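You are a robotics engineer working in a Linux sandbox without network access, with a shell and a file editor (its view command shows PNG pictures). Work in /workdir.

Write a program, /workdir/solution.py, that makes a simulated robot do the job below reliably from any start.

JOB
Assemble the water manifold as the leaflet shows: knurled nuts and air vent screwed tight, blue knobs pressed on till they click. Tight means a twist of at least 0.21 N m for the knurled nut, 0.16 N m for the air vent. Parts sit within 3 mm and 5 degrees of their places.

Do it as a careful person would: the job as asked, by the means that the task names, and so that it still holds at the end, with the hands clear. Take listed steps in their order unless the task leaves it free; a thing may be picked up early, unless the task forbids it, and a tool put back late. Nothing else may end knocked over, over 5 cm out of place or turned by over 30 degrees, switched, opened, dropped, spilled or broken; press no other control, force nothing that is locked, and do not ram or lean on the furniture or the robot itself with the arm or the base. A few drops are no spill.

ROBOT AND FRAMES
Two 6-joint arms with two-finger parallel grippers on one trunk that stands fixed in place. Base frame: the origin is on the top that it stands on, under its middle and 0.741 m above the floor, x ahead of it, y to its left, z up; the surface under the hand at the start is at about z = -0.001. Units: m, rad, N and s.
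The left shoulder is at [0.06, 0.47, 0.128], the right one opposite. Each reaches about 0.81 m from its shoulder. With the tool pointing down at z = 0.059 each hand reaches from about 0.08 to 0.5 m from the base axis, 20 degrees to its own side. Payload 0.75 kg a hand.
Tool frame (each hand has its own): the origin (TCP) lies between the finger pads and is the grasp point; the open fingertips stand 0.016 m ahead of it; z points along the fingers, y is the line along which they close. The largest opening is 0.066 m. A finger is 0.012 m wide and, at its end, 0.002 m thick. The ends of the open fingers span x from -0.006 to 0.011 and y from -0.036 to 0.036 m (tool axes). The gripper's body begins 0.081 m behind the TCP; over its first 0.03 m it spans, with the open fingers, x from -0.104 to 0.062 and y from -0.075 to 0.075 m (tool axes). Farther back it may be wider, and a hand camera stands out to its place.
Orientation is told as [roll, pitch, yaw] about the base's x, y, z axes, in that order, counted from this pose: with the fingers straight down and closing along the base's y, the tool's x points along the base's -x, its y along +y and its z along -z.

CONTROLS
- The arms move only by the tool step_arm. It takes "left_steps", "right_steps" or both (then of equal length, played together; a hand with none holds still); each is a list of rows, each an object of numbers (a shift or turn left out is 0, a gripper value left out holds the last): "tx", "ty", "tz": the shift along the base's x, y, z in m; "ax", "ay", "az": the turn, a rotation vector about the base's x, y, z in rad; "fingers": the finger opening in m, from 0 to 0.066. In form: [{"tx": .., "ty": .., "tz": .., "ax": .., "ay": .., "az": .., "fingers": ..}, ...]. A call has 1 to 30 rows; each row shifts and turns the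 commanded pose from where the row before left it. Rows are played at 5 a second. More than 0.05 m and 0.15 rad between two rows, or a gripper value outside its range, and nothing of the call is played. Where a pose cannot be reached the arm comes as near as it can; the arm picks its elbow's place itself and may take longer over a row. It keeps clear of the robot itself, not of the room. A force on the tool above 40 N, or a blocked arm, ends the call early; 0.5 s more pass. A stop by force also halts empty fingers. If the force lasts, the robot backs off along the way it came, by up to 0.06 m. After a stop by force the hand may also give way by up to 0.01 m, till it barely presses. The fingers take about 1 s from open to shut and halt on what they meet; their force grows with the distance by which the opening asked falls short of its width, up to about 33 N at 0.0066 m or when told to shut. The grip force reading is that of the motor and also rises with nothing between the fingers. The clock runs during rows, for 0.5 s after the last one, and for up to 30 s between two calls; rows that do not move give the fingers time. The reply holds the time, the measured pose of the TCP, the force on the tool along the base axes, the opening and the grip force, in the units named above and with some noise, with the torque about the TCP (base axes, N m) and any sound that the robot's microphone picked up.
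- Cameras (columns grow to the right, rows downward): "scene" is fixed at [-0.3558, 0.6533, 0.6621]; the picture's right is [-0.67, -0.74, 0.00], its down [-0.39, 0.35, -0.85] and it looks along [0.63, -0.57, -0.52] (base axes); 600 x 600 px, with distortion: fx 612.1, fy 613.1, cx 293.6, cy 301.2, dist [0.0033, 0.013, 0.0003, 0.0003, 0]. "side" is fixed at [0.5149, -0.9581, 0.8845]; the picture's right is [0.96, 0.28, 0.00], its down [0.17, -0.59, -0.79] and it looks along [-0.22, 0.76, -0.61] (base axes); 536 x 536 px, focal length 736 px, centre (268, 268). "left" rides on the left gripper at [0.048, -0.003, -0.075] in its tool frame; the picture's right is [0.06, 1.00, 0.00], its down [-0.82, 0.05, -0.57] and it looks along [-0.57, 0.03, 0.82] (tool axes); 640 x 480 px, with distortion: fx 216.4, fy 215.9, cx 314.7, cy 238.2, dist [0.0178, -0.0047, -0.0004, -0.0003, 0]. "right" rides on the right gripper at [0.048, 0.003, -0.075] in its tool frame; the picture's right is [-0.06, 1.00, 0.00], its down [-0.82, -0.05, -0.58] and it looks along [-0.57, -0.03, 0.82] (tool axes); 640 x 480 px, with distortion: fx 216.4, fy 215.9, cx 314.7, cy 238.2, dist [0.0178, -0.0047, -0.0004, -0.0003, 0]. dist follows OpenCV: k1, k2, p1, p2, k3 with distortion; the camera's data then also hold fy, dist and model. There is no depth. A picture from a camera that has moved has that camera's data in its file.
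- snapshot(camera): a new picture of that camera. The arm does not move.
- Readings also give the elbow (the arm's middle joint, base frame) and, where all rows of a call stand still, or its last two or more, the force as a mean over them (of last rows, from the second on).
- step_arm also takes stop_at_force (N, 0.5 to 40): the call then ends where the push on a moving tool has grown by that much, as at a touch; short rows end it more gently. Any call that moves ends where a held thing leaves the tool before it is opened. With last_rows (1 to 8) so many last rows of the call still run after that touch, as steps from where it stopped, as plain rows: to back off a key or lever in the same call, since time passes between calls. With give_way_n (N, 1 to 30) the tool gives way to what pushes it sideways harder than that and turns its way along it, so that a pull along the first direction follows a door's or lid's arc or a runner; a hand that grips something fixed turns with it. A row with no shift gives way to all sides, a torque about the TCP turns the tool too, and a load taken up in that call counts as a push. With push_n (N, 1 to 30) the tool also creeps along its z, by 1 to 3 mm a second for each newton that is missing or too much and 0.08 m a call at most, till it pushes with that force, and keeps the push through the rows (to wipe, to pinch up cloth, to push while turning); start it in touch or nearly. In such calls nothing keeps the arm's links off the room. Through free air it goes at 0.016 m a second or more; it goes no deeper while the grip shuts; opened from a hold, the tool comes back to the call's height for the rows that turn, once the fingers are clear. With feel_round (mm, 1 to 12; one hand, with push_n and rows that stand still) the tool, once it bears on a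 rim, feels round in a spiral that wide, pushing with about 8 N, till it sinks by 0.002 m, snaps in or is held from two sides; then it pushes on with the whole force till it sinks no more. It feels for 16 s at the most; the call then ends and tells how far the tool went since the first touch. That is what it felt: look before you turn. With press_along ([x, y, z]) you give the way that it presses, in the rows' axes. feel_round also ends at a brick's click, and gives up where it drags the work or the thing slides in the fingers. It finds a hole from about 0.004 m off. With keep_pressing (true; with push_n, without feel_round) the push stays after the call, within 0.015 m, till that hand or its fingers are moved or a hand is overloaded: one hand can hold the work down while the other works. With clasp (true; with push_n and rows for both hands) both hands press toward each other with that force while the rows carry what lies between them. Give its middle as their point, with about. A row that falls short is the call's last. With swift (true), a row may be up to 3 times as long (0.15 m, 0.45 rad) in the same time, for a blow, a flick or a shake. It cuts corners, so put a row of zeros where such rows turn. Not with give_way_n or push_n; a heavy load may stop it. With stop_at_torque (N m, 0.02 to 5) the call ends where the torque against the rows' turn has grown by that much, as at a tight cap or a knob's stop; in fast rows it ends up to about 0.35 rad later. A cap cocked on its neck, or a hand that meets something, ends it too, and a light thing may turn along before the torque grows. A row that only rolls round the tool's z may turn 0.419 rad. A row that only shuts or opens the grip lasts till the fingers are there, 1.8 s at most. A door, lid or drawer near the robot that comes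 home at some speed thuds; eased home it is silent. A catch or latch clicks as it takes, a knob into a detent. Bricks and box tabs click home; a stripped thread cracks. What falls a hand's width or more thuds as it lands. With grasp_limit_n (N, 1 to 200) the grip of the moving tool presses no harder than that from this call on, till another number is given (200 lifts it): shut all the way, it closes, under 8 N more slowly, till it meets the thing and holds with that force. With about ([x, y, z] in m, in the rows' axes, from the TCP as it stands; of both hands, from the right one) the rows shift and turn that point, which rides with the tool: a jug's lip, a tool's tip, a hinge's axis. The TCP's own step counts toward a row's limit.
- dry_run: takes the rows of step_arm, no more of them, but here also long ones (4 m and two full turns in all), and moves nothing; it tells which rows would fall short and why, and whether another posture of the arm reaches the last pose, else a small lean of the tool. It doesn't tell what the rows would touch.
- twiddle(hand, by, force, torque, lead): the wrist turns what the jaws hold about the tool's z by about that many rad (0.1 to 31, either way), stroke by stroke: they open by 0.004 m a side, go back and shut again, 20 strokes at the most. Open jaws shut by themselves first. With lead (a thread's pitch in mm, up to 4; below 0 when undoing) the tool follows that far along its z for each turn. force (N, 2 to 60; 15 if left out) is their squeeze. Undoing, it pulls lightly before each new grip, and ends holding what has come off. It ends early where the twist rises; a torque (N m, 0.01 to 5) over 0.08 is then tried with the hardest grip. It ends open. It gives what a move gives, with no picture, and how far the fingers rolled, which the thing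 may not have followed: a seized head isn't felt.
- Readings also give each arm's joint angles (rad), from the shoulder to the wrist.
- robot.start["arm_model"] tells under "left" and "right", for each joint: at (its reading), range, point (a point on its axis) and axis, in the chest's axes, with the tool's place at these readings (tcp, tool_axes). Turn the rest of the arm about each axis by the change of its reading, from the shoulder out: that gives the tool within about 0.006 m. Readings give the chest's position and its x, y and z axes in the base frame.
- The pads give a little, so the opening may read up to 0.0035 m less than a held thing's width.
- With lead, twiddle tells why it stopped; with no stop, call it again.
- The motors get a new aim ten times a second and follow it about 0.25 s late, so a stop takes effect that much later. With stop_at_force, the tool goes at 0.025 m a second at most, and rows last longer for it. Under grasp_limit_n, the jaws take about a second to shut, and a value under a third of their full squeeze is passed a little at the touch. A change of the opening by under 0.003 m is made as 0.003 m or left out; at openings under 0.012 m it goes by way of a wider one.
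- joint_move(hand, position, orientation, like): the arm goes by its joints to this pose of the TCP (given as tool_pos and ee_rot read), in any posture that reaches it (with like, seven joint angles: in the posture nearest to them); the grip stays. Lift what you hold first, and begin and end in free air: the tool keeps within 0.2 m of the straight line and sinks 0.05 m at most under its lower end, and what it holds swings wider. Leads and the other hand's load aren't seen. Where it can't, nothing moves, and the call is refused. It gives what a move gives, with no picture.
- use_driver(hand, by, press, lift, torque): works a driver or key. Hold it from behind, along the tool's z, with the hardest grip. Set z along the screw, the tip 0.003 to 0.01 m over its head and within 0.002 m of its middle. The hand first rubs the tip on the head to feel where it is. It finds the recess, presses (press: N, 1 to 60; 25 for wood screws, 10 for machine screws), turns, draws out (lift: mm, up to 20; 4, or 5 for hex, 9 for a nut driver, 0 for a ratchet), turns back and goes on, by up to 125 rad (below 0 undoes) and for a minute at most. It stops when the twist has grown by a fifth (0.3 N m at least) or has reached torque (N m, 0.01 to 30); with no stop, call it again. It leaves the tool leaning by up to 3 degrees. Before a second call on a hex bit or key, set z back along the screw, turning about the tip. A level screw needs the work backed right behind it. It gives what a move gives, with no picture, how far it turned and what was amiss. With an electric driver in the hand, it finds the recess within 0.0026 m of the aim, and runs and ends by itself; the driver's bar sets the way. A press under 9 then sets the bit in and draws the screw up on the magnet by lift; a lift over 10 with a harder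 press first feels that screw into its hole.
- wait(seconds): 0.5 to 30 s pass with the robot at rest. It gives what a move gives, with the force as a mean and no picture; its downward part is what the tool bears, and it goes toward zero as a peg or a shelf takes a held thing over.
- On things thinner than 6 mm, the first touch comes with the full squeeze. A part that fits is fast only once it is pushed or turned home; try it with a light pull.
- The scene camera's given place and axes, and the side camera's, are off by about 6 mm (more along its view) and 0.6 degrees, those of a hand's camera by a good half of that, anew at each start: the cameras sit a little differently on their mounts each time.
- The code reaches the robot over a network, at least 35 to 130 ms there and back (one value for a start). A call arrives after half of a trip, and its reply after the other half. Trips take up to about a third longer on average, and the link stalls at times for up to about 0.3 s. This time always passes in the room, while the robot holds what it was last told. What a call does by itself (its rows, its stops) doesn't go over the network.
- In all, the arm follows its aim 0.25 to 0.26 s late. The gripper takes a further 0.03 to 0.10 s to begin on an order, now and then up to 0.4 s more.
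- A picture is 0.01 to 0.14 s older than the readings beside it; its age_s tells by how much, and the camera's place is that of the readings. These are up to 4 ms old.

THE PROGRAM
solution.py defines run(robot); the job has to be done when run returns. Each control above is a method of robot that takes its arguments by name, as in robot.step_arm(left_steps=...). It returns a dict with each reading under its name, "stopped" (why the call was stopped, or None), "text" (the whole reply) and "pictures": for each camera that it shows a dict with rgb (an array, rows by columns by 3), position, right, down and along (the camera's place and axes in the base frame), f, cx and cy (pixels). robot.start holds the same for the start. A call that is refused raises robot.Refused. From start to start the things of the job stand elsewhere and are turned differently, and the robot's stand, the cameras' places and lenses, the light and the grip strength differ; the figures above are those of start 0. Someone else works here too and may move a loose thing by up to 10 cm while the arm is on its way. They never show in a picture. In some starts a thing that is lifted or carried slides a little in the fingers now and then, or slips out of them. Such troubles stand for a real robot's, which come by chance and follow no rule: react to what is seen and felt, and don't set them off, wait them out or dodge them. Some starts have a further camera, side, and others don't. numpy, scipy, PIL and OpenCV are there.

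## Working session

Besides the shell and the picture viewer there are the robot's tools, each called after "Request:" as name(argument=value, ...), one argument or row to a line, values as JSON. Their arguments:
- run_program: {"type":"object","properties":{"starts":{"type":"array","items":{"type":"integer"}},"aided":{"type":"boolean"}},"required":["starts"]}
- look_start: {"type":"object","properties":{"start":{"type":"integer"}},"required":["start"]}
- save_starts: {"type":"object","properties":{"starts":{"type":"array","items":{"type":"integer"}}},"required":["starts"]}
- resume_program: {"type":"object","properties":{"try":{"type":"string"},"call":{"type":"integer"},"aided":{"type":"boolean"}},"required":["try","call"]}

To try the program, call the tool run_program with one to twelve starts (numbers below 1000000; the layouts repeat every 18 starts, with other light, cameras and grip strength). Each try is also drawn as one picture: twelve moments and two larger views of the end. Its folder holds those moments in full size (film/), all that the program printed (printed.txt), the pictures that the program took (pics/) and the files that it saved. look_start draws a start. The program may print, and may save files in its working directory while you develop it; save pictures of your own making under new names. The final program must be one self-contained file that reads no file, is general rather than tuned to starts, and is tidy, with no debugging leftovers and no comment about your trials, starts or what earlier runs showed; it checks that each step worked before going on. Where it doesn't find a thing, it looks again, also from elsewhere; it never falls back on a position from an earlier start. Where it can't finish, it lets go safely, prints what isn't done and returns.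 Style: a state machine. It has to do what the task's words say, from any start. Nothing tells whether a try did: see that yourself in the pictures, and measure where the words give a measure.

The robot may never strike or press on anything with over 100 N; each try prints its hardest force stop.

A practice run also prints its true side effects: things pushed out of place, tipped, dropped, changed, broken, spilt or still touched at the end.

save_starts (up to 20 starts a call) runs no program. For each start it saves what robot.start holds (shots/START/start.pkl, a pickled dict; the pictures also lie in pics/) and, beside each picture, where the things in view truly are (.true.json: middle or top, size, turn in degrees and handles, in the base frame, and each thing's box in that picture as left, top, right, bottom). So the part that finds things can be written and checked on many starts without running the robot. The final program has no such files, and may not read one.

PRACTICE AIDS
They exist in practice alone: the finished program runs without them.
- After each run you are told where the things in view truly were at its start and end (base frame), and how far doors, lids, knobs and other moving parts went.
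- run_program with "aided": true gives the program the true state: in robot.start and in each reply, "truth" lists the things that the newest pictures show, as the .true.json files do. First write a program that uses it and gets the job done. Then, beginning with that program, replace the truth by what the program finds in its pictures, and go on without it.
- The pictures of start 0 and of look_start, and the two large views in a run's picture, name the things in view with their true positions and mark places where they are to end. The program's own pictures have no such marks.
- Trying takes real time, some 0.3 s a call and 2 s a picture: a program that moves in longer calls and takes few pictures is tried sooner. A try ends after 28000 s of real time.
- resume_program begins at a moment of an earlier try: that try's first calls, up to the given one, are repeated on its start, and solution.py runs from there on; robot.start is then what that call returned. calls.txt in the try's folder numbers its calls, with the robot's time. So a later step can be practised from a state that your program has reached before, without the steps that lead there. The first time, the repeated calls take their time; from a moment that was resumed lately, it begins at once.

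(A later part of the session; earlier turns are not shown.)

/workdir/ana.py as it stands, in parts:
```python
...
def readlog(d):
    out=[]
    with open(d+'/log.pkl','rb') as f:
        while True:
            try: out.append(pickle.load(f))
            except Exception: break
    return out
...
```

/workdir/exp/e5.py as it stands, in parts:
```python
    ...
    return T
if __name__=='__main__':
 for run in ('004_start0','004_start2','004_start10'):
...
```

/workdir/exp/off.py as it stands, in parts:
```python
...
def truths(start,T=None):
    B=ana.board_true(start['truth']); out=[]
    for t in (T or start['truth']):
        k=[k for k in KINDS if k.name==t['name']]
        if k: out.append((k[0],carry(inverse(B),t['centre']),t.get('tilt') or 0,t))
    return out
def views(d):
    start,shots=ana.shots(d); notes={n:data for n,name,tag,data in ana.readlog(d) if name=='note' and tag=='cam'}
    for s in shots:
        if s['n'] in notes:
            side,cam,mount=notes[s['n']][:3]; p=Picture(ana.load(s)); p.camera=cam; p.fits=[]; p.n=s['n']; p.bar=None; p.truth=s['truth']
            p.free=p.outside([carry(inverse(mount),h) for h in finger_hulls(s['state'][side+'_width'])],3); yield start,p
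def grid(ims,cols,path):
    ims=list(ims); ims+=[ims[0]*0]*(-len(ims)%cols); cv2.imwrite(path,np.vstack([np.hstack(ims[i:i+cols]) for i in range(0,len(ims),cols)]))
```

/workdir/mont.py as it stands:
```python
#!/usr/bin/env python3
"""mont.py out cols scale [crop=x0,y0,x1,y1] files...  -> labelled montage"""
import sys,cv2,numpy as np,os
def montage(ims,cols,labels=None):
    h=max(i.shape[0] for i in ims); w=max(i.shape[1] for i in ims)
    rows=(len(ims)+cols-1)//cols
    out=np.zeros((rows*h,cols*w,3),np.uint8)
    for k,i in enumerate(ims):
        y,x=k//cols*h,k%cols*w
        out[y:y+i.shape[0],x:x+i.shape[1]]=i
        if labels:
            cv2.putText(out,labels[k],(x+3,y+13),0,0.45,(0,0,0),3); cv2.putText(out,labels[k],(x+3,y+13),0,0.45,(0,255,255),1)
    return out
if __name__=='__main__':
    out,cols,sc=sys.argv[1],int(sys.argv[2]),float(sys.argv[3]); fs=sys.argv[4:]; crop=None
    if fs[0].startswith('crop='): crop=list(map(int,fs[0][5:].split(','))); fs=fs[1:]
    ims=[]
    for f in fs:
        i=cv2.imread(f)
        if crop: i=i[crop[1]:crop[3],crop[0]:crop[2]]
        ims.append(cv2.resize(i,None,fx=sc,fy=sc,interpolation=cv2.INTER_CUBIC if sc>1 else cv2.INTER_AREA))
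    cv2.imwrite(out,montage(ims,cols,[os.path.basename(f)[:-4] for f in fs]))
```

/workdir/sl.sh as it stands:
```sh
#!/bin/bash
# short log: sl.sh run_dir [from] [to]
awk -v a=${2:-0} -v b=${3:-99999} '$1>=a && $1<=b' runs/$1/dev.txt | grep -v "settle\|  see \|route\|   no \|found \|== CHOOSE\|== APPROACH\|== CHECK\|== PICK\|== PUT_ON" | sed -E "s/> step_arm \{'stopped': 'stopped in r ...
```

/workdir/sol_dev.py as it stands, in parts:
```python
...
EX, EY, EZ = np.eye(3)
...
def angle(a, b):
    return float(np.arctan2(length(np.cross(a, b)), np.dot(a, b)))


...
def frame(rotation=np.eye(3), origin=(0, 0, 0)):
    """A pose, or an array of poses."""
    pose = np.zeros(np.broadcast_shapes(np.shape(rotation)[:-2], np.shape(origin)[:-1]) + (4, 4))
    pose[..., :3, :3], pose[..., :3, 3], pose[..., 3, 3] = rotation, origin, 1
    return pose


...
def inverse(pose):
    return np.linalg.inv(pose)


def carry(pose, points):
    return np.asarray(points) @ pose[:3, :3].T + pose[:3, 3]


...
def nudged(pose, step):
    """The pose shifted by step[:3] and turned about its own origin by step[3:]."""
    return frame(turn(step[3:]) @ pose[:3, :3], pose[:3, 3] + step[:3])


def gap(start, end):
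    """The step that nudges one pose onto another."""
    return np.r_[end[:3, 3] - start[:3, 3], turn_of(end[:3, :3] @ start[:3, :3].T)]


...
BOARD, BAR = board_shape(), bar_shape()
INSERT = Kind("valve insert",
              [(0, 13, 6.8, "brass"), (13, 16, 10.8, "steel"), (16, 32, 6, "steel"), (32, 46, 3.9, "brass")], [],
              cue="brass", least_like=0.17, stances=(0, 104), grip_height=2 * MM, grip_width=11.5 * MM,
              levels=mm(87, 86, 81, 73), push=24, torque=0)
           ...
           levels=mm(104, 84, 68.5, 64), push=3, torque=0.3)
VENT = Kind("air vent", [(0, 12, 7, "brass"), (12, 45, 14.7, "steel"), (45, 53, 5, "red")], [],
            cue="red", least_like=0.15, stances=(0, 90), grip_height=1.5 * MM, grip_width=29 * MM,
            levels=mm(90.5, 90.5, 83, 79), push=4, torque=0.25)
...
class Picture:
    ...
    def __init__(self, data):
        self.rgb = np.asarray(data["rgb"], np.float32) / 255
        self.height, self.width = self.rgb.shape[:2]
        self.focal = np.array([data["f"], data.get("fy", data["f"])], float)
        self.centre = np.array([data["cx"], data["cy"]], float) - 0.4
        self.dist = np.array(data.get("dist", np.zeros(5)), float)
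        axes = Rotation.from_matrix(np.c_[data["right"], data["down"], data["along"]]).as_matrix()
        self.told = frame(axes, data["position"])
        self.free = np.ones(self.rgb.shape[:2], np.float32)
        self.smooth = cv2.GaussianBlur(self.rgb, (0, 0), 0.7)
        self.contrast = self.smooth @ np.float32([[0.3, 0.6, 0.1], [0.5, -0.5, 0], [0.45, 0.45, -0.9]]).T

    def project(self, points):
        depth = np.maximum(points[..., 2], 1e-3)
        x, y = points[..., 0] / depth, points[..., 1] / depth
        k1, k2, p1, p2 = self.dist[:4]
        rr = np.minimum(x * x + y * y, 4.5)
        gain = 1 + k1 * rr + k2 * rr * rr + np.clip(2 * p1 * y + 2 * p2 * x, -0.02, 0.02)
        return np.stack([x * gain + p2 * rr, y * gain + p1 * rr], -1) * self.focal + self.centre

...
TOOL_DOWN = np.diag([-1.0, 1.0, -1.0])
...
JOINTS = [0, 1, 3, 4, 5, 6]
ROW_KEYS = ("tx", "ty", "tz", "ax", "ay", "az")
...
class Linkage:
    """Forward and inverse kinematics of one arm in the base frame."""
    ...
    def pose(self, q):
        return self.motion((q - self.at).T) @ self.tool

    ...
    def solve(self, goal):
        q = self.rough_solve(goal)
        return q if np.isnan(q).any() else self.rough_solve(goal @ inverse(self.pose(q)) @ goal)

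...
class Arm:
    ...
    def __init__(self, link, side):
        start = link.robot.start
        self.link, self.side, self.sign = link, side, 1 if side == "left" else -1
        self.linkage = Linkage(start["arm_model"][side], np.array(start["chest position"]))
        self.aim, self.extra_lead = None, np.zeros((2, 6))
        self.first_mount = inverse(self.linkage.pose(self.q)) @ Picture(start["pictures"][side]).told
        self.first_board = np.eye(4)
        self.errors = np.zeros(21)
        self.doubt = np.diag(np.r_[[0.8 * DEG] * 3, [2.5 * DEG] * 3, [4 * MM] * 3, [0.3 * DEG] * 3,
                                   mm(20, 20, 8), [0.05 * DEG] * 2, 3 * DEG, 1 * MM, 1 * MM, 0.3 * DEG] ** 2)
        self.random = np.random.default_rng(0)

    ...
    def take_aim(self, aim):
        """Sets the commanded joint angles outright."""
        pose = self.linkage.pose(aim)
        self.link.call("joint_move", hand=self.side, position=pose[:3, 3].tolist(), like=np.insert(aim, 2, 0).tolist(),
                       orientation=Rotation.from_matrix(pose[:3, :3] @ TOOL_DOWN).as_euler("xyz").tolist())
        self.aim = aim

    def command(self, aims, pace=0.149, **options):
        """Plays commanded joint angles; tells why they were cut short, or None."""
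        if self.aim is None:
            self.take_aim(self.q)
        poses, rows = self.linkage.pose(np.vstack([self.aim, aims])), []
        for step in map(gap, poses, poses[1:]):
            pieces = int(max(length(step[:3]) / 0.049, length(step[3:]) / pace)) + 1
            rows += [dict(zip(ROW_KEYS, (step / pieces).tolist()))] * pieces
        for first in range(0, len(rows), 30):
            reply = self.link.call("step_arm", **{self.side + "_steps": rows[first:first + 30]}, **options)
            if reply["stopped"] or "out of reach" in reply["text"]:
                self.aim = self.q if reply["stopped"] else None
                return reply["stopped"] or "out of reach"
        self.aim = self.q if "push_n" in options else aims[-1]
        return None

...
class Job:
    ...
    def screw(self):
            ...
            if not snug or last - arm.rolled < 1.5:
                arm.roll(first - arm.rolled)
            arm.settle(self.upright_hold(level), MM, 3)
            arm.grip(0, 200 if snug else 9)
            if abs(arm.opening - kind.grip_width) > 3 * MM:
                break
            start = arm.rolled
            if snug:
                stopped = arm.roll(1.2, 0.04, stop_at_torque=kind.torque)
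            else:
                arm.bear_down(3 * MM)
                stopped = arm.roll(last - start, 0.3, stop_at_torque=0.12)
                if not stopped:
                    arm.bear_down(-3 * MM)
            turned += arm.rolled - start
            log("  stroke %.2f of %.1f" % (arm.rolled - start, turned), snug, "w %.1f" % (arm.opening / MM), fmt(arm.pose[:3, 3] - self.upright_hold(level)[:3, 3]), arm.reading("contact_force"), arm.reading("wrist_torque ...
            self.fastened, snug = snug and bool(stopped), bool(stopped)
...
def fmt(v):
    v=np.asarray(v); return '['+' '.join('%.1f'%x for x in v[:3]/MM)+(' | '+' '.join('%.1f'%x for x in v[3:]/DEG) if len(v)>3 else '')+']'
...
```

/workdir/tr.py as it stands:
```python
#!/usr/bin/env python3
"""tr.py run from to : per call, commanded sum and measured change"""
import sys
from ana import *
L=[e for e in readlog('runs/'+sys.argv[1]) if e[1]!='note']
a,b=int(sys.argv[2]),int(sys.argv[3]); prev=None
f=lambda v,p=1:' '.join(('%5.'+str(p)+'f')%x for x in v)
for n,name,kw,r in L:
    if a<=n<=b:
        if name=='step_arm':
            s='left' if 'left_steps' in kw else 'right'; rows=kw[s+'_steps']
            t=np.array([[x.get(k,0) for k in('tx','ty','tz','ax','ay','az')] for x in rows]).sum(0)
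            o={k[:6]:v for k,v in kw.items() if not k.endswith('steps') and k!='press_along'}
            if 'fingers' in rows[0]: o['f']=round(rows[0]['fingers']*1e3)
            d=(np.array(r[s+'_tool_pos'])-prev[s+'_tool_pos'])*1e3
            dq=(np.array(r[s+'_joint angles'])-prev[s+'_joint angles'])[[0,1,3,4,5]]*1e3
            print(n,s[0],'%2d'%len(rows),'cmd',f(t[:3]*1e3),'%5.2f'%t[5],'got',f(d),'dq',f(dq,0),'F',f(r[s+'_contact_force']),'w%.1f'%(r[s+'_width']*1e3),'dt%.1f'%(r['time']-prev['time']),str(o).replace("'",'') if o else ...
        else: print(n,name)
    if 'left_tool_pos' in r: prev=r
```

View /workdir/runs/017_start21/film.png

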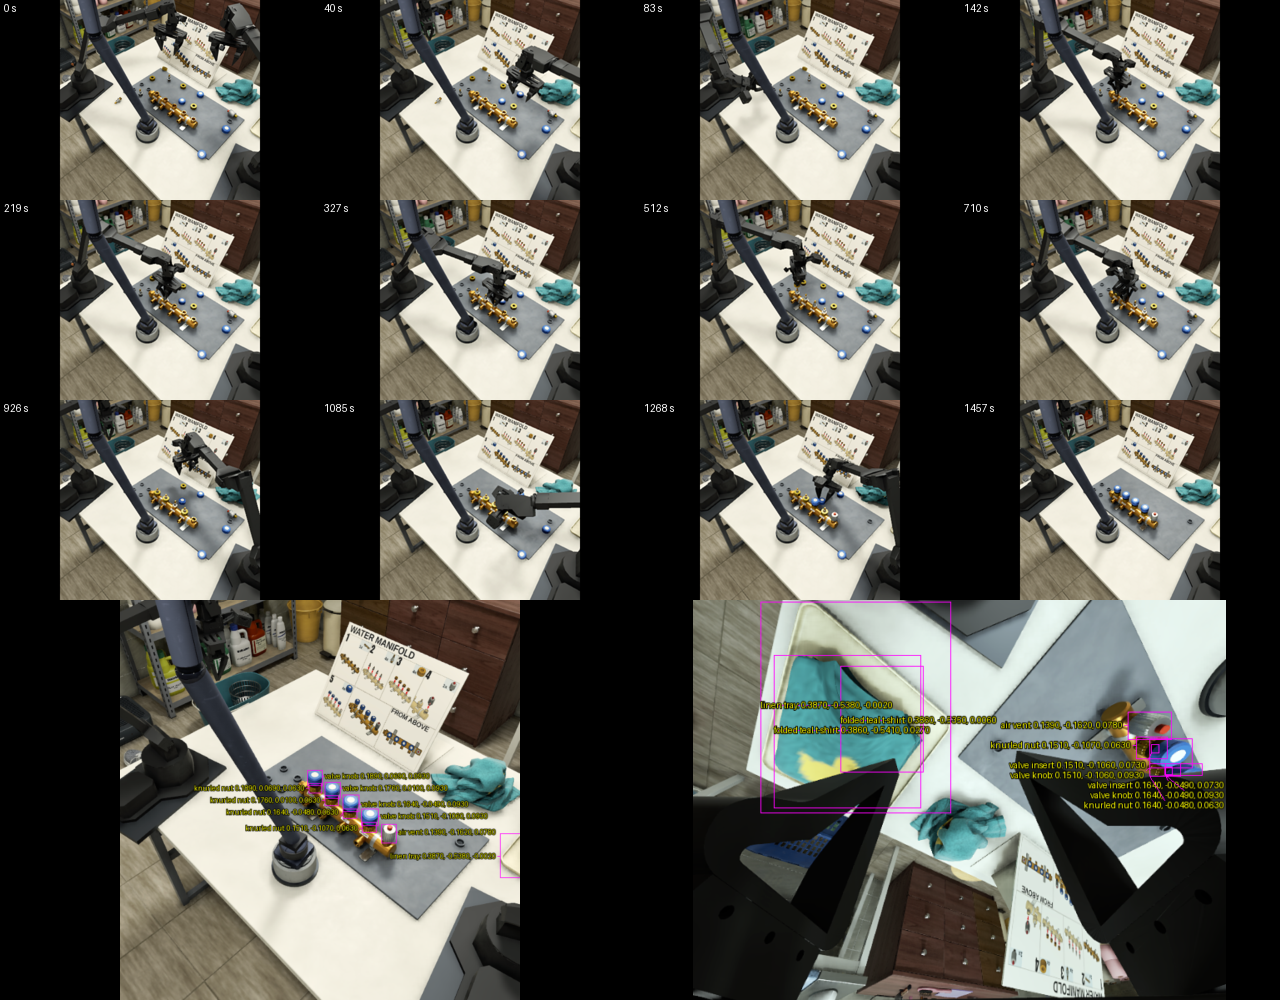

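```bash
cd /workdir && cat > exp/cm.py <<'E'
import sys; sys.path.insert(0,'/workdir')
from ana import readlog
from sol_dev import *
def replay(d,side,mode):
    L=[e for e in readlog('runs/'+d) if e[1]!='note']; st=L[0][3]
    K=Linkage(st['arm_model'][side],np.array(st['chest position']))
    Q=lambda r:np.array(r[side+'_joint angles'])[JOINTS]
    C=None; prev=Q(st); out=[]
    for n,name,kw,r in L[1:]:
        tag=''
        if name=='joint_move' and kw['hand']==side:
            C=frame(Rotation.from_euler('xyz',kw['orientation']).as_matrix()@TOOL_DOWN,kw['position']); tag='J'
        elif name=='step_arm' and side+'_steps' in kw and C is not None:
            for row in kw[side+'_steps']: C=nudged(C,np.array([row.get(k,0) for k in ROW_KEYS]))
            if r['stopped'] or 'push_n' in kw:
                M=K.pose(Q(r)); tag='S' if r['stopped'] else 'P'
                if mode=='all' or 'stop_at_torque' in kw: C=M
                else: C=frame(C[:3,:3],M[:3,3])
            if 'fingers' in kw[side+'_steps'][0]: tag='g'
        else: continue
        q=Q(r); out.append((n,tag,q,K.solve(C)-q,q-prev)); prev=q
    return out
if __name__=='__main__':
    f=lambda v,p=0:' '.join(('%4.'+str(p)+'f')%x for x in v)
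    for n,tag,q,lead,dq in replay(sys.argv[1],sys.argv[2],sys.argv[3]):
        if int(sys.argv[4])<=n<=int(sys.argv[5]) and tag!='g':
            print(n,'%1s'%tag,' '.join('%s%4.0f '%('+' if d>.001 else '-' if d<-.001 else ' ',l*1e3) for l,d in zip(lead,dq)))
E
python3 exp/cm.py 017_start21 left all 0 92 > /tmp/a1; python3 exp/cm.py 017_start21 left pos 0 92 > /tmp/a2; paste -d'|' /tmp/a1 /tmp/a2 | head -70
```

```text
1 J    -0  +  -5  +  -4     -0      1     -0 |1 J    -0  +  -5  +  -4     -0      1     -0 
2   -  -2  - -15  +  -2     -0  -  -5  -  -2 |2   -  -2  - -15  +  -2     -0  -  -5  -  -2 
7   +   2  +  -2  - -13  -   2  -   1  +   3 |7   +   2  +  -2  - -13  -   2  -   1  +   3 
9   -  -3  - -37  +   2  +   1  -  -7  -  -6 |9   -  -3  - -37  +   2  +   1  -  -7  -  -6 
11   -  -2  +  -1  - -16  +   4  +   9  -   1 |11   -  -2  +  -1  - -16  +   4  +   9  -   1 
13   +   2  - -36  +   0  -  -4  -  -9  +   4 |13   +   2  - -36  +   0  -  -4  -  -9  +   4 
15   -  -2  - -17  +   2  +   4  +   1  -  -3 |15   -  -2  - -17  +   2  +   4  +   1  -  -3 
24   +  11  +   6  +  -4  -  -8  -   2  +  13 |24   +  11  +   6  +  -4  -  -8  -   2  +  13 
25   +  -1  +  -2  +   2  -  -6  -  -2  +   3 |25   +  -1  +  -2  +   2  -  -6  -  -2  +   3 
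28   -  -6  +   2  +  -0  -  -5  -  -4  +   0 |28   -  -6  +   2  +  -0  -  -5  -  -4  +   0 
29      -7  +  -2  +   2  -  -6  -  -6  +  -1 |29      -7  +  -2  +   2  -  -6  -  -6  +  -1 
30   -  -7  +  -1  +   2  -  -7  -  -4  +   1 |30   -  -7  +  -1  +   2  -  -7  -  -4  +   1 
31   -  -2  +   5  +   0  -  -8  -   0  +   5 |31   -  -2  +   5  +   0  -  -8  -   0  +   5 
33   +  -0  - -22  - -14  +   1  +   8  -  -6 |33   +  -0  - -22  - -14  +   1  +   8  -  -6 
34   +  -2  - -14  -  -9  -  -6  -  -2  - -12 |34   +  -2  - -14  -  -9  -  -6  -  -2  - -12 
35   -  -0  +  -3  - -13  -   0  -   2  -  -4 |35   -  -0  +  -3  - -13  -   0  -   2  -  -4 
37   +   3  +  -4  +  -2  -  -1      5  +  -5 |37   +   3  +  -4  +  -2  -  -1      5  +  -5 
38       4  +  -3     -1  -  -7      5  +   5 |38       4  +  -3     -1  -  -7      5  +   5 
39 P     0  +   0     -0  -   0  +   0  +   0 |39 P    -1  +  -3      4  -  -6  +  -5  +  -0 
40 S -   0  +   0  +  -0  -   0  -   0  +   0 |40 S -   0  +  -0  + -16  -  38  -  -1  + -52 
42      -0  - -22  -  -3  +  -2     -4  -  -1 |42       0  - -20  - -21  +  35     -0  - -52 
44   -  -4  - -12  -  14  +  -1  + -15  +  10 |44   - -13  - -20  -  15  +  25  + -31  + -30 
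45   -   4  + -14  -  28  +  -4  + -32  +  -4 |45   -   6  + -30  -  51  +  -8  + -64  + -20 
48   +   7  - -46     31  -  -4  + -31  +  -4 |48   +   9  - -62     54  -  -9  + -63  + -20 
49   +   5  + -11  +  30  +  -4  - -38  -  -6 |49   +   7  + -27  +  53  +  -9  - -69  - -22 
50       6  + -11  +  32    -11  - -41  -  -4 |50       8  + -26  +  54    -15  - -73  - -20 
51       7  + -12  +  30    -13  - -41     -4 |51       9  + -27  +  53    -17  - -73    -20 
52   +   4    -43  +  25  -  -4  - -33     -4 |52   +   6    -58  +  48  -  -8  - -65    -20 
53   -  -0    -44     27  +  -2    -35     -5 |53   -   1    -59     50  +  -7    -67    -20 
54   +   6  - -44     29     -8  - -33  +  -7 |54   +   8  - -58     52    -12  - -65  + -22 
55   +   3  - -42  +  28     -9    -34     -6 |55   +   4  - -57  +  51    -13    -65    -21 
57 S +  -0  +  -0  +   0  -   0  -  -0  +  -0 |57 S +  -1  + -34  +  53  -   3  - -77  + -36 
59      -0  - -27  -  -3     -2  +   3  -  -1 |59      -2  - -63  -  51      1  + -72  - -37 
61   -  -4      8  +  10  +   4  +   2  -  -5 |61   -  -6    -28  +  62  +   9  + -72  - -42 
63   -   5  +  -2  -  10  + -18  - -17  -   7 |63   - -18  + -14  -  32  +  40  - -43  - -66 
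66   +   9  +  -0  +  18  - -17  - -20  +  16 |66   + -14  + -15  +  43  -  40  - -51  + -59 
67   +   9  +   5  +  11  + -23  - -15     18 |67   + -14  +  -9  +  35  +  36  - -47    -61 
68   +   6  +   9  +   7    -25  - -14  +  18 |68   + -16  +  -4  +  31     35  - -46  + -64 
69   -   3  +   9  +   8  - -20  - -13  +  17 |69   - -20  +  -4  +  32  -  40  - -45  + -66 
70   +   9  +   7  -  -1    -21  + -10  +  13 |70   + -13  +  -7  -  23     39  + -42  + -69 
71   +   8  +   7  +   8    -21  - -15  +  14 |71   + -15  +  -6  +  32     40  - -47  + -69 
72       8  +   8  -  -3    -21    -15     15 |72     -15  +  -6  -  21     40    -48    -67 
73   +   6     10  +   7    -21  - -14     17 |73   + -16     -4  +  32     39  - -47    -66 
75       6  - -40  -   8    -21  + -16     15 |75     -16  - -55  -  33     37  + -48    -58 
76   +   2  -   9  -   1  -   2  +   0  +   2 |76   +   2  - -31  -  66  -   1  + -83  + -31 
78   -  -1  +   9  +   4  +   0  -  -4  -  -4 |78   -  -1  + -29  +  68  +   1  - -87  - -39 
79      -1  +   7  +   3     -0  -   8     -4 |79      -1  + -31  +  66      0  - -74    -38 
80      -1      7      3     -1      9     -4 |80      -1    -31     66     -0    -74    -38 
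81      -1      7      3     -1     11     -4 |81      -1    -31     66     -1    -72    -38 
82      -1      7      3     -2  +  11     -3 |82      -1    -31     66     -1  + -72    -37 
83      -1  +   4  +  12     -3  - -11     -3 |83      -1  + -34  +  75     -2  - -94    -37 
84 P    -0     -0  +   0  -   0  -  -0     -0 |84 P     0    -36  +  59  -  -0  - -77    -36 
85 S    -0  +  -0  +   0  -   0  -  -0  +  -0 |85 S    -2  + -29  +  49  -   5  - -64  + -40 
87      -0  - -25  -   0  +  -1  +   4     -1 |87      -2  - -56  -  52  +   4  + -60    -40 
89      -0  +  15  +   9  +  -0     -6  -   1 |89      -2  + -17  +  60  +   5    -70  - -39 
92   +   4  +  11  +  14  +  -0  - -15      1 |92   +   2  + -19  +  64  +   5  - -79    -38 
```

```bash
cd /workdir && cat > /tmp/a.py <<'E'
import sys; sys.path.insert(0,'/workdir')
from ana import readlog
from sol_dev import *
L=[e for e in readlog('runs/017_start21') if e[1]!='note']; st=L[0][3]; side='left'
K=Linkage(st['arm_model'][side],np.array(st['chest position']))
for n,name,kw,r in L:
    if n<66 and name=='step_arm' and 'left_steps' in kw and len(kw['left_steps'])>3:
        M=frame(Rotation.from_euler('xyz',r[side+'_ee_rot']).as_matrix()@TOOL_DOWN,r[side+'_tool_pos'])
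        q=np.array(r[side+'_joint angles'])[JOINTS]
        print(n,len(kw['left_steps']),fmt(gap(K.pose(q),M)),q.round(2),[l for l in r['text'].split('\n') if not l.startswith(('left','right','chest','time'))][:1])
print(st['arm_model']['left'])
E
python3 /tmp/a.py | cut -c1-900; grep -n "def nudged" -A8 src/a_geometry.py;  grep -n "def gap" -A6 src/a_geometry.py
```

```text
2 20 [0.2 -0.2 0.2 | -0.0 -0.1 0.1] [ 0.26 -0.54  2.    0.    1.68 -0.27] []
7 22 [-0.2 0.0 -0.2 | 0.0 -0.0 -0.1] [ 1.23  0.23  1.23 -0.    1.68  1.23] []
9 8 [-0.1 -0.4 0.2 | -0.0 -0.1 -0.0] [1.18 0.16 1.47 0.   1.52 0.99] []
11 9 [-0.3 0.2 0.1 | -0.0 0.1 0.1] [1.04 0.32 1.29 0.29 1.78 0.87] []
13 13 [-0.2 -0.5 0.1 | -0.1 -0.0 -0.1] [ 1.19  0.15  1.53 -0.33  1.26  1.06] []
15 30 [0.1 -0.1 -0.1 | -0.0 0.0 -0.0] [ 0.26 -0.54  2.   -0.    1.68 -0.26] []
24 30 [0.1 -0.3 0.0 | -0.0 -0.0 0.1] [ 1.56 -0.3   2.38 -0.49  1.28  1.54] []
25 18 [0.2 -0.0 -0.2 | 0.0 -0.1 0.1] [ 2.08 -0.2   2.51 -0.68  1.13  2.24] []
29 4 [0.3 -0.1 -0.0 | -0.0 0.0 -0.0] [ 2.06 -0.06  2.55 -0.73  1.01  2.4 ] []
33 7 [-0.3 -0.3 -0.3 | -0.1 0.0 -0.1] [ 2.06 -0.18  2.51 -0.67  1.11  2.28] []
34 30 [0.2 -0.2 -0.0 | 0.0 -0.0 -0.1] [ 2.06 -0.24  2.5  -1.24  1.08  0.3 ] []
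35 29 [0.1 0.0 -0.2 | -0.1 0.1 0.0] [ 1.72  0.21  2.23 -1.54  1.06 -0.77] []
39 6 [0.1 -0.2 -0.4 | 0.0 0.1 0.0] [ 1.73  0.25  2.24 -1.57  1.07 -0.7 ] []
40 6 [0.1 0.4 -0.5 | 0.1 -0.0 -0.0] [ 1.73  0.26  2.27 -1.62  1.07 -0.63] ['the left tool went since the first touch: [0.0005, 0.0021, -0.0035]']
42 5 [-0.0 0.1 -0.2 | 0.0 -0.0 0.0] [ 1.73  0.14  2.24 -1.55  1.07 -0.78] []
44 30 [-0.1 -0.0 -0.7 | 0.1 0.1 -0.0] [ 1.26  0.12  1.55 -0.95  1.18 -0.08] []
45 25 [0.2 -0.0 -0.0 | -0.0 0.0 0.0] [1.25 0.25 1.53 0.   1.36 1.07] []
49 5 [0.1 0.1 -0.3 | 0.0 0.0 -0.0] [1.26 0.26 1.59 0.   1.3  1.08] []
50 4 [0.0 -0.1 -0.6 | -0.0 -0.0 0.0] [1.26 0.27 1.62 0.   1.26 1.08] []
57 6 [-0.3 0.2 -0.8 | 0.1 -0.0 -0.1] [ 1.26  0.29  1.68 -0.02  1.16  1.09] ['the left tool went since the first touch: [0.0014, -0.0006, -0.0163]']
59 7 [-0.1 0.1 -0.5 | 0.0 0.1 -0.0] [ 1.26  0.22  1.57 -0.02  1.31  1.09] []
63 22 [-0.2 -0.1 0.2 | -0.1 -0.0 -0.0] [ 0.87  0.46  1.33  0.01  1.32 -0.11] []
{'at': [1.06552, 0.42062, 0.0, 0.84614, -0.00052, 1.88897, 1.06413], 'range': [[-3.05433, 3.05433], [-1.81514, 1.22173], [0.0, 0.0], [0.03491, 3.10669], [-3.05433, 3.05433], [-1.8326, 2.19911], [-3.05433, 3.05433]], 'point': [[0.06, 0.47, -0.048], [0.06, 0.47, 0.0], [0.06, 0.47, 0.0], [0.1456, 0.3152, 0.2496], [0.2379, 0.1483, 0.3095], [0.2841, 0.0648, 0.3394], [0.2834, 0.0661, 0.2347]], 'axis': [[0.0, 0.0, -1.0], [0.8751, 0.484, 0.0], [0.0, 0.0, 0.0], [0.8751, 0.484, 0.0], [-0.4618, 0.8349, -0.2995], [0.875, 0.4841, 0.0004], [0.0064, -0.0125, 0.9999]], 'slides': [False, False, False, False, False, False, False], 'tcp': [0.2829, 0.0673, 0.1397], 'tool_axes': [[-1.0, 0.0005, 0.0056], [0.0006, 0.9999, 0.0125], [-0.0056, 0.0125, -0.9999]]}
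84:def nudged(pose, step):
85-    """The pose shifted by step[:3] and turned about its own origin by step[3:]."""
86-    return frame(turn(step[3:]) @ pose[:3, :3], pose[:3, 3] + step[:3])
87-
88-
89-def gap(start, end):
90-    """The step that nudges one pose onto another."""
91-    return np.r_[end[:3, 3] - start[:3, 3], turn_of(end[:3, :3] @ start[:3, :3].T)]
92-
89:def gap(start, end):
90-    """The step that nudges one pose onto another."""
91-    return np.r_[end[:3, 3] - start[:3, 3], turn_of(end[:3, :3] @ start[:3, :3].T)]
92-
93-
94-# ---------------------------------------------------------------- shapes
95-
```

```bash
cd /workdir && cat > exp/kp.py <<'E'
import sys,glob; sys.path.insert(0,'/workdir')
from ana import readlog
from sol_dev import *
X=[];Y=[];D=[]
for d in sorted(glob.glob('runs/01[4-7]_*')):
  L=[e for e in readlog(d) if e[1]!='note']; st=L[0][3]
  for side in('left','right'):
    K=Linkage(st['arm_model'][side],np.array(st['chest position']))
    Q=lambda r:np.array(r[side+'_joint angles'])[JOINTS]
    C=None
    for n,name,kw,r in L[1:]:
        if name=='joint_move' and kw['hand']==side:
            C=frame(Rotation.from_euler('xyz',kw['orientation']).as_matrix()@TOOL_DOWN,kw['position'])
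        elif name=='step_arm' and side+'_steps' in kw and C is not None:
            rows=kw[side+'_steps']
            for row in rows: C=nudged(C,np.array([row.get(k,0) for k in ROW_KEYS]))
            if r['stopped'] or 'push_n' in kw: break
            if len(rows)==30: continue
        else: continue
        q=Q(r); J=np.array([gap(K.pose(q),K.pose(q+1e-5*e)) for e in np.eye(6)])*1e5
        tau=J@np.r_[r[side+'_contact_force'],r[side+'_wrist_torque']]
        X.append(K.solve(C)-q);Y.append(tau);D.append(d)
X=np.array(X);Y=np.array(Y);print(len(X))
for j in range(6):
    A=np.c_[X[:,j],np.ones(len(X))]; c=np.linalg.lstsq(A,Y[:,j],rcond=None)[0]
    print(j+1,'k %.1f off %.2f'%(-c[0],c[1]),'res %.2f'%(Y[:,j]-A@c).std(),'lead sd %.1f'%(X[:,j].std()*1e3),'tau sd %.2f'%Y[:,j].std(),'corr %.2f'%np.corrcoef(X[:,j],Y[:,j])[0,1])
E
python3 exp/kp.py
```

```text
765
1 k 24.4 off -0.00 res 0.26 lead sd 3.2 tau sd 0.27 corr -0.29
2 k 27.9 off -0.57 res 1.06 lead sd 17.3 tau sd 1.16 corr -0.42
3 k 168.2 off -1.07 res 1.38 lead sd 8.7 tau sd 2.01 corr -0.73
4 k -1.7 off -0.00 res 0.15 lead sd 3.2 tau sd 0.15 corr 0.04
5 k -48.2 off -0.10 res 1.25 lead sd 5.5 tau sd 1.27 corr 0.21
6 k 1.4 off 0.00 res 0.03 lead sd 4.3 tau sd 0.03 corr -0.22
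```

```bash
cd /workdir
ls runs/017_start21/dbg | tr '\n' ' '; python3 mont.py v/a.png 4 1 runs/017_start21/dbg/{0585_held,0601_check,0653_check,0144_check,0327_check,0667_held,0677_check,0036_held}.jpg
```

```text
0026_hover.jpg 0036_held.jpg 0046_check.jpg 0062_check.jpg 0064_hover.jpg 0077_held.jpg 0090_check.jpg 0105_check.jpg 0117_check.jpg 0119_hover.jpg 0121_hover.jpg 0131_held.jpg 0144_check.jpg 0160_check.jpg 0163_hover.jpg 0177_held.jpg 0191_hover.jpg 0202_held.jpg 0212_check.jpg 0218_hover.jpg 0232_held.jpg 0245_hover.jpg 0258_held.jpg 0327_check.jpg 0329_hover.jpg 0340_held.jpg 0396_check.jpg 0422_check.jpg 0426_hover.jpg 0439_held.jpg 0494_check.jpg 0497_hover.jpg 0510_held.jpg 0568_check.jpg 0570_hover.jpg 0585_held.jpg 0587_held.jpg 0601_check.jpg 0653_check.jpg 0656_hover.jpg 0667_held.jpg 0677_check.jpg 0680_hover.jpg 0693_held.jpg 0707_hover.jpg 0720_held.jpg 0734_check.jpg 0740_hover.jpg 0754_held.jpg 0767_check.jpg 0769_hover.jpg 0778_held.jpg 0780_held.jpg 0792_check.jpg 
```

View /workdir/v/a.png

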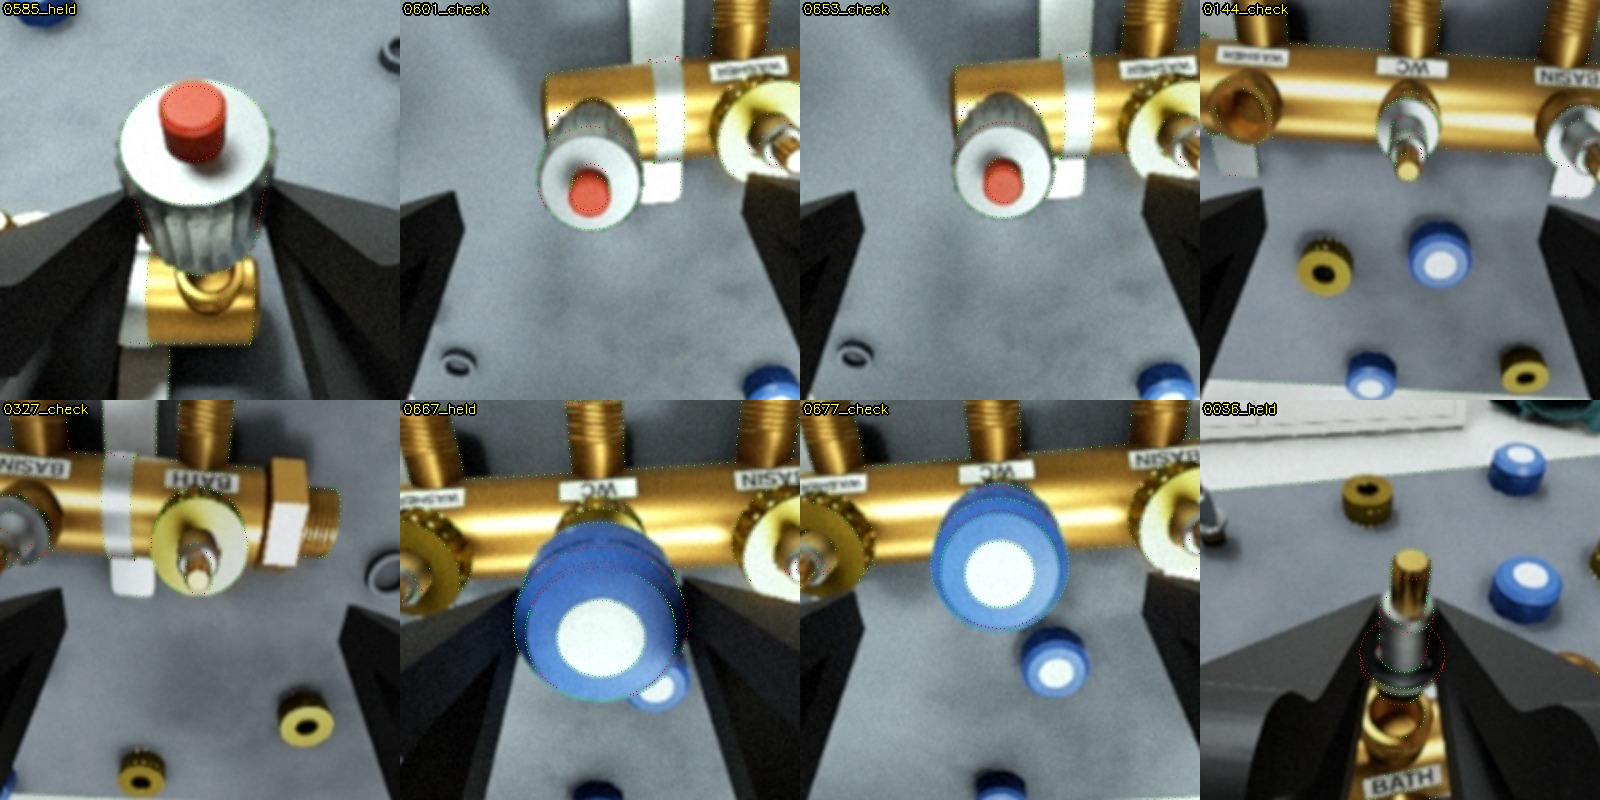

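```bash
cd /workdir && cat src/c_vision.py | sed -n 1,150p; sed -n 94,180p src/a_geometry.py; cat exp/off.py
```

```text
from b_things import *


# ---------------------------------------------------------------- pictures

class Picture:
    """One picture with its lens; points are given in the camera's own frame."""

    def __init__(self, data):
        self.rgb = np.asarray(data["rgb"], np.float32) / 255
        self.height, self.width = self.rgb.shape[:2]
        self.focal = np.array([data["f"], data.get("fy", data["f"])], float)
        self.centre = np.array([data["cx"], data["cy"]], float) - 0.4
        self.dist = np.array(data.get("dist", np.zeros(5)), float)
        axes = Rotation.from_matrix(np.c_[data["right"], data["down"], data["along"]]).as_matrix()
        self.told = frame(axes, data["position"])
        self.free = np.ones(self.rgb.shape[:2], np.float32)
        self.smooth = cv2.GaussianBlur(self.rgb, (0, 0), 0.7)
        self.contrast = self.smooth @ np.float32([[0.3, 0.6, 0.1], [0.5, -0.5, 0], [0.45, 0.45, -0.9]]).T

    def project(self, points):
        depth = np.maximum(points[..., 2], 1e-3)
        x, y = points[..., 0] / depth, points[..., 1] / depth
        k1, k2, p1, p2 = self.dist[:4]
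        rr = np.minimum(x * x + y * y, 4.5)
        gain = 1 + k1 * rr + k2 * rr * rr + np.clip(2 * p1 * y + 2 * p2 * x, -0.02, 0.02)
        return np.stack([x * gain + p2 * rr, y * gain + p1 * rr], -1) * self.focal + self.centre

    def rays(self, pixels):
        pixels = np.asarray(pixels, float)
        rays = np.concatenate([(pixels - self.centre) / self.focal, np.ones(pixels.shape[:-1] + (1,))], -1)
        for _ in range(4):
            rays[..., :2] += (pixels - self.project(rays)) / self.focal
        return rays

    def outside(self, hulls, margin):
        """A map that is 0 where these convex bodies show, or within that many pixels, and 1 elsewhere."""
        covered = np.zeros(self.free.shape, np.uint8)
        for hull in hulls:
            if hull[:, 2].min() > 0:
                cv2.fillConvexPoly(covered, cv2.convexHull(np.round(self.project(hull)).astype(np.int32)), 1)
        return np.float32(1) - cv2.dilate(covered, np.ones((2 * margin + 1,) * 2))

    @staticmethod
    def sample(image, pixels):
        """The image's values at the pixels, zero outside of it."""
        flat = np.clip(pixels, -9, 9999).astype(np.float32).reshape(-1, 2)
        padded = np.zeros(((len(flat) // 512 + 1) * 512, 2), np.float32)
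        padded[:len(flat)] = flat
        values = cv2.remap(image, padded.reshape(-1, 512, 2), None, cv2.INTER_LINEAR)
        return values.reshape((-1,) + image.shape[2:])[:len(flat)].reshape(pixels.shape[:-1] + image.shape[2:])

    @cached_property
    def colours(self):
        """Maps from 0 to 1 of how brassy, blue, red, colourless, light and grey each pixel is."""
        rgb = cv2.GaussianBlur(self.rgb, (0, 0), 1.0)
        few = rgb[::4, ::4].reshape(-1, 3)
        middling = np.vstack([few[(few.min(1) > 0.15) & (few.max(1) < 0.97)], np.ones(3, np.float32)])
        rgb = rgb / np.median(middling / middling[:, 1:2], axis=0) / np.float32(np.percentile(few[:, 1], 95))
        r, g, b = cv2.split(rgb)
        top, low = rgb.max(2) + 0.06, rgb.min(2)
        plain = 1 - ramp(1 - (low + 0.06) / top, 0.25, 0.4)
        return {"brass": ramp((np.minimum(r, 1.5 * g) - b) / top, 0.15, 0.35) * ramp((g - b) / top, 0.04, 0.14),
                "blue": ramp((b - r) / top, 0.25, 0.4) * ramp((b - g) / top, 0.06, 0.16),
                "red": ramp((r - g) / top, 0.2, 0.35) * (1 - ramp((g - b) / top, 0.06, 0.16)),
                "plain": plain, "light": plain * ramp(g, 0.62, 0.8),
                "grey": plain * ramp(g, 0.12, 0.22) * (1 - ramp(g, 0.62, 0.8))}

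    def steps_across(self, pixels, normals, reach, keep=3):
        """Offsets and strengths of the strongest colour steps along each normal."""
        offsets = np.arange(-reach - 1.5, reach + 1.6, 0.5)
        line = pixels[:, None] + offsets[:, None] * normals[:, None]
        along = (normals[:, ::-1] * [1, -1])[:, None]
        profile = sum(self.sample(self.contrast, line + k * along) for k in (-1, 0, 1)) / 3
        slope = np.linalg.norm(profile[:, 2:] - profile[:, :-2], axis=2)
        before, here, after = slope[:, :-2], slope[:, 1:-1], slope[:, 2:]
        usable = self.sample(self.free, line[:, 2:-2]) > 0.99
        peaks = np.where((here > before) & (here >= after) & usable, here, 0)
        place = offsets[2:-2] + 0.25 * np.clip((after - before) / np.maximum(2 * here - before - after, 1e-9), -1, 1)
        best = np.argsort(-peaks, axis=1)[:, :keep]
        return np.take_along_axis(place, best, 1), np.take_along_axis(peaks, best, 1)


def ramp(x, low, high):
    return np.clip((x - low) / (high - low), 0, 1)


class Match:
    """The edges of a shape at a pose in the camera's frame, with the picture's steps near them."""

    def __init__(self, picture, shape, pose, reach, others=(), spacing=3.0):
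        back = inverse(pose)
        others = [(carry(back, a), carry(back, b), r) for a, b, r in others]
        local, tangents, weights = shape.edges(back[:3, 3], spacing / picture.focal[0], others)
        points = carry(pose, local)
        pixels = picture.project(points)
        usable = (picture.sample(picture.free, pixels) > 0.99) & (points[:, 2] > 0.01)
        usable &= (pixels > 3).all(1) & (pixels < [picture.width - 4, picture.height - 4]).all(1)
        self.local, self.points = local[usable], points[usable]
        self.pixels, self.weights = pixels[usable], weights[usable]
        slopes = np.stack([picture.project(self.points + 1e-6 * e) - self.pixels for e in np.eye(3)], -1) * 1e6
        way = unit(np.einsum("nij,nj->ni", slopes, tangents[usable] @ pose[:3, :3].T))
        self.normals = way[:, ::-1] * [1, -1]
        self.pull = np.einsum("ni,nij->nj", self.normals, slopes)
        self.offsets, strength = picture.steps_across(self.pixels, self.normals, reach)
        self.belief = ramp(strength, 0.012, 0.07)

    def rates(self, pivot):
        """Pixels that each edge moves for a shift, and for a turn about the pivot."""
        return np.c_[self.pull, np.cross(self.points - pivot, self.pull)]

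    def nearest(self, moved, blur):
        """The likeliest step for each edge after it moved, and how well it agrees."""
        fit = self.belief * np.exp(-0.5 * ((self.offsets - moved[:, None]) / blur) ** 2)
        rows, best = np.arange(len(fit)), fit.argmax(1)
        return self.offsets[rows, best], fit[rows, best]


class Fit:
    """Fits a shape's pose in the camera's frame to a picture's edges.

    The guess is believed with the given information matrix, which counts shifts and turns about the
    pivot in the camera's axes.
    """

    def __init__(self, picture, shape, guess, information, pivot, others=(), start=None,
                 reaches=(8, 4, 2), spacing=3.0):
        base = frame(origin=pivot)
        relative = inverse(base) @ guess
        step = np.zeros(6) if start is None else gap(base, start @ inverse(relative))
        self.score, self.count, self.evidence = 0.0, 0, np.zeros((6, 6))
        for reach in reaches:
            self.match = match = Match(picture, shape, nudged(base, step) @ relative, reach, others, spacing)
            if len(match.pixels) < 8:
                self.score = 0.0
                break
            rates, change = match.rates(pivot + step[:3]), np.zeros(6)
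            for blur in np.geomspace(0.6 * reach, max(0.2 * reach, 0.55), 6):
                offsets, agree = match.nearest(rates @ change, blur)
                weighted = rates.T * (agree * match.weights / max(blur, 1.0) ** 2)
                self.evidence = weighted @ rates
                change = np.linalg.solve(self.evidence + information, weighted @ offsets - information @ step)
            step = step + change
            agree = match.nearest(rates @ change, 0.8)[1] * match.weights
            self.score, self.count = agree.sum() / match.weights.sum(), agree.sum()
        self.step, self.pose = step, nudged(base, step) @ relative


def bench_cues(colours, eye):
    """Points of the board's frame, each set with a map of how well a pixel suits it."""
# ---------------------------------------------------------------- shapes

class Shape:
    """Edges (lines, circles, outlines of cylinders) and the cylinders that can hide them."""

    def __init__(self):
        self.lines, self.circles, self.walls, self.solids = [], [], [], []

    def line(self, a, b, facing=(0, 0, 0), weight=1.0):
        self.lines.append((np.array(a, float), np.array(b, float), np.array(facing, float), weight))

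    def circle(self, centre, axis, radius, weight=1.0):
        self.circles.append((np.array(centre, float), np.array(axis, float), radius, weight))

    def cylinder(self, a, b, radius, rims=(1.0, 1.0), wall=1.0):
        a, b = np.array(a, float), np.array(b, float)
        self.solids.append((a, b, radius))
        if wall:
            self.walls.append((a, b, radius, wall))
        for end, weight in zip((a, b), rims):
            if weight:
                self.circle(end, unit(b - a), radius, weight)

    def solids_at(self, pose):
        return [(carry(pose, a), carry(pose, b), r) for a, b, r in self.solids]

    def joined(self, other, pose):
        """This shape together with a round one at that pose."""
        shape = copy(self)
        shape.circles = self.circles + [(carry(pose, c), pose[:3, :3] @ axis, r, w) for c, axis, r, w in other.circles]
        shape.walls = self.walls + [(carry(pose, a), carry(pose, b), r, w) for a, b, r, w in other.walls]
        shape.solids = self.solids + other.solids_at(pose)
        return shape

    def edges(self, eye, pitch, others=()):
        """Points, tangents and weights of the edges seen from the eye, about pitch rad apart."""
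        segments = [(a, b, w) for a, b, facing, w in self.lines if np.dot(eye - a, facing) >= 0]
        for a, b, radius, w in self.walls:
            axis = unit(b - a)
            out = eye - a - axis * np.dot(eye - a, axis)
            if length(out) > 1.02 * radius:
                c = radius / length(out)
                for sign in (-1, 1):
                    offset = radius * (c * unit(out) + sign * np.sqrt(1 - c * c) * np.cross(axis, unit(out)))
                    segments.append((a + offset, b + offset, w))
        points, tangents, weights = [], [], []
        for a, b, w in segments:
            n = max(1, round(angle(a - eye, b - eye) / pitch))
            points.append(a + np.outer((np.arange(n) + 0.5) / n, b - a))
            tangents.append(np.tile(unit(b - a), (n, 1)))
            weights.append(np.full(n, w))
        for centre, axis, radius, w in self.circles:
            n = int(np.clip(2 * np.pi * radius / length(centre - eye) / pitch, 8, 160))
            t = np.arange(n) * 2 * np.pi / n
            spokes = np.c_[np.cos(t), np.sin(t)] @ swing(EZ, axis)[:, :2].T
            points.append(centre + radius * spokes)
            tangents.append(np.cross(axis, spokes))
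            weights.append(np.full(n, w))
        points, tangents, weights = map(np.concatenate, (points, tangents, weights))
        seen = ~hidden(points, eye, self.solids, -0.15 * MM) & ~hidden(points, eye, others, 1.5 * MM)
        return points[seen], tangents[seen], weights[seen]


def hull_of(solid, margin=0.0):
    """Points on both rims of a cylinder that is grown by the margin."""
    a, b, radius = solid
    axis, t = unit(b - a), np.arange(16) * np.pi / 8
    rim = (radius + margin) * np.c_[np.cos(t), np.sin(t)] @ frames_along(axis, EX)[:, :2].T
    return np.vstack([a - margin * axis + rim, b + margin * axis + rim])


def hidden(points, eye, solids, margin):
    """Which points lie in or behind one of the cylinders, each grown by the margin."""
    if not len(solids):
        return np.zeros(len(points), bool)
    a, b, radius = (np.array(column) for column in zip(*solids))
    axis, height = unit(b - a), np.linalg.norm(b - a, axis=1)
    start, ray = eye - a, points - eye
    start_along, ray_along = (start * axis).sum(1), ray @ axis.T + 1e-12
    qa = np.maximum((ray * ray).sum(1)[:, None] - ray_along ** 2, 1e-14)
    qb = ray @ start.T - ray_along * start_along
    qc = (start * start).sum(1) - start_along ** 2 - (radius + margin) ** 2
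    root = np.sqrt(np.maximum(qb * qb - qa * qc, 0))
    ends = (-margin - start_along) / ray_along, (height + margin - start_along) / ray_along
    enter = np.maximum(np.maximum((-qb - root) / qa, np.minimum(*ends)), 0)
    leave = np.minimum(np.minimum((-qb + root) / qa, np.maximum(*ends)), 1)
    return (enter < leave).any(1)
import sys; sys.path.insert(0,'/workdir')
from sol_dev import *
import ana, sol_dev
class Fake:
    def __init__(s,d):
        s.start,s.shots=ana.shots(d)
        for c in s.start['pictures']: s.start['pictures'][c]['rgb']=np.zeros((9,9,3),np.uint8)
        s.link=Link(s); s.arms={h:Arm(s.link,h) for h in('left','right')}
    def at(s,k):
        s.k=k; sh=s.shots[k]; s.link.reply=sh['state']; return s.arms[sh['cam']]
    def snapshot(s,camera): return {'pictures':{camera:ana.load(s.shots[s.k])}}
def truths(start,T=None):
    B=ana.board_true(start['truth']); out=[]
    for t in (T or start['truth']):
        k=[k for k in KINDS if k.name==t['name']]
        if k: out.append((k[0],carry(inverse(B),t['centre']),t.get('tilt') or 0,t))
    return out
def views(d):
    start,shots=ana.shots(d); notes={n:data for n,name,tag,data in ana.readlog(d) if name=='note' and tag=='cam'}
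    for s in shots:
        if s['n'] in notes:
            side,cam,mount=notes[s['n']][:3]; p=Picture(ana.load(s)); p.camera=cam; p.fits=[]; p.n=s['n']; p.bar=None; p.truth=s['truth']
            p.free=p.outside([carry(inverse(mount),h) for h in finger_hulls(s['state'][side+'_width'])],3); yield start,p
def grid(ims,cols,path):
    ims=list(ims); ims+=[ims[0]*0]*(-len(ims)%cols); cv2.imwrite(path,np.vstack([np.hstack(ims[i:i+cols]) for i in range(0,len(ims),cols)]))
```

```bash
cd /workdir && cat > /tmp/a.py <<'E'
import sys; sys.path.insert(0,'/workdir/exp')
from off import *
ims=[]
for d in ('runs/017_start21','runs/017_start23'):
  c=[]
  for start,p in views(d):
    for k,m,tilt,t in truths(start,p.truth):
        if k in(VENT,INSERT) and m[2]<.03:
            X=carry(inverse(p.camera),m); uv=p.project(X)
            if X[2]>0 and 40<uv[0]<600 and 40<uv[1]<440 and p.free[int(uv[1]),int(uv[0])]>0 and (tilt>45 or k is VENT or angle(p.camera[:3,3]-m,EZ)>.6):
                r=int(0.036/X[2]*216); im=cv2.getRectSubPix((p.rgb[:,:,::-1]*255).astype(np.uint8),(2*r,2*r),tuple(map(float,uv)))
                c.append((k.name,X[2],cv2.putText(cv2.resize(im,(320,320),interpolation=cv2.INTER_CUBIC),str(p.n),(3,14),0,.5,(0,0,255))))
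  for nm in('air vent','valve insert'):
    ims+=[x[2] for x in sorted([x for x in c if x[0]==nm],key=lambda x:x[1])[:2]]
grid(ims,4,'v/a.png')
E
OMP_NUM_THREADS=1 python3 /tmp/a.py
```

```text
(no output)
```

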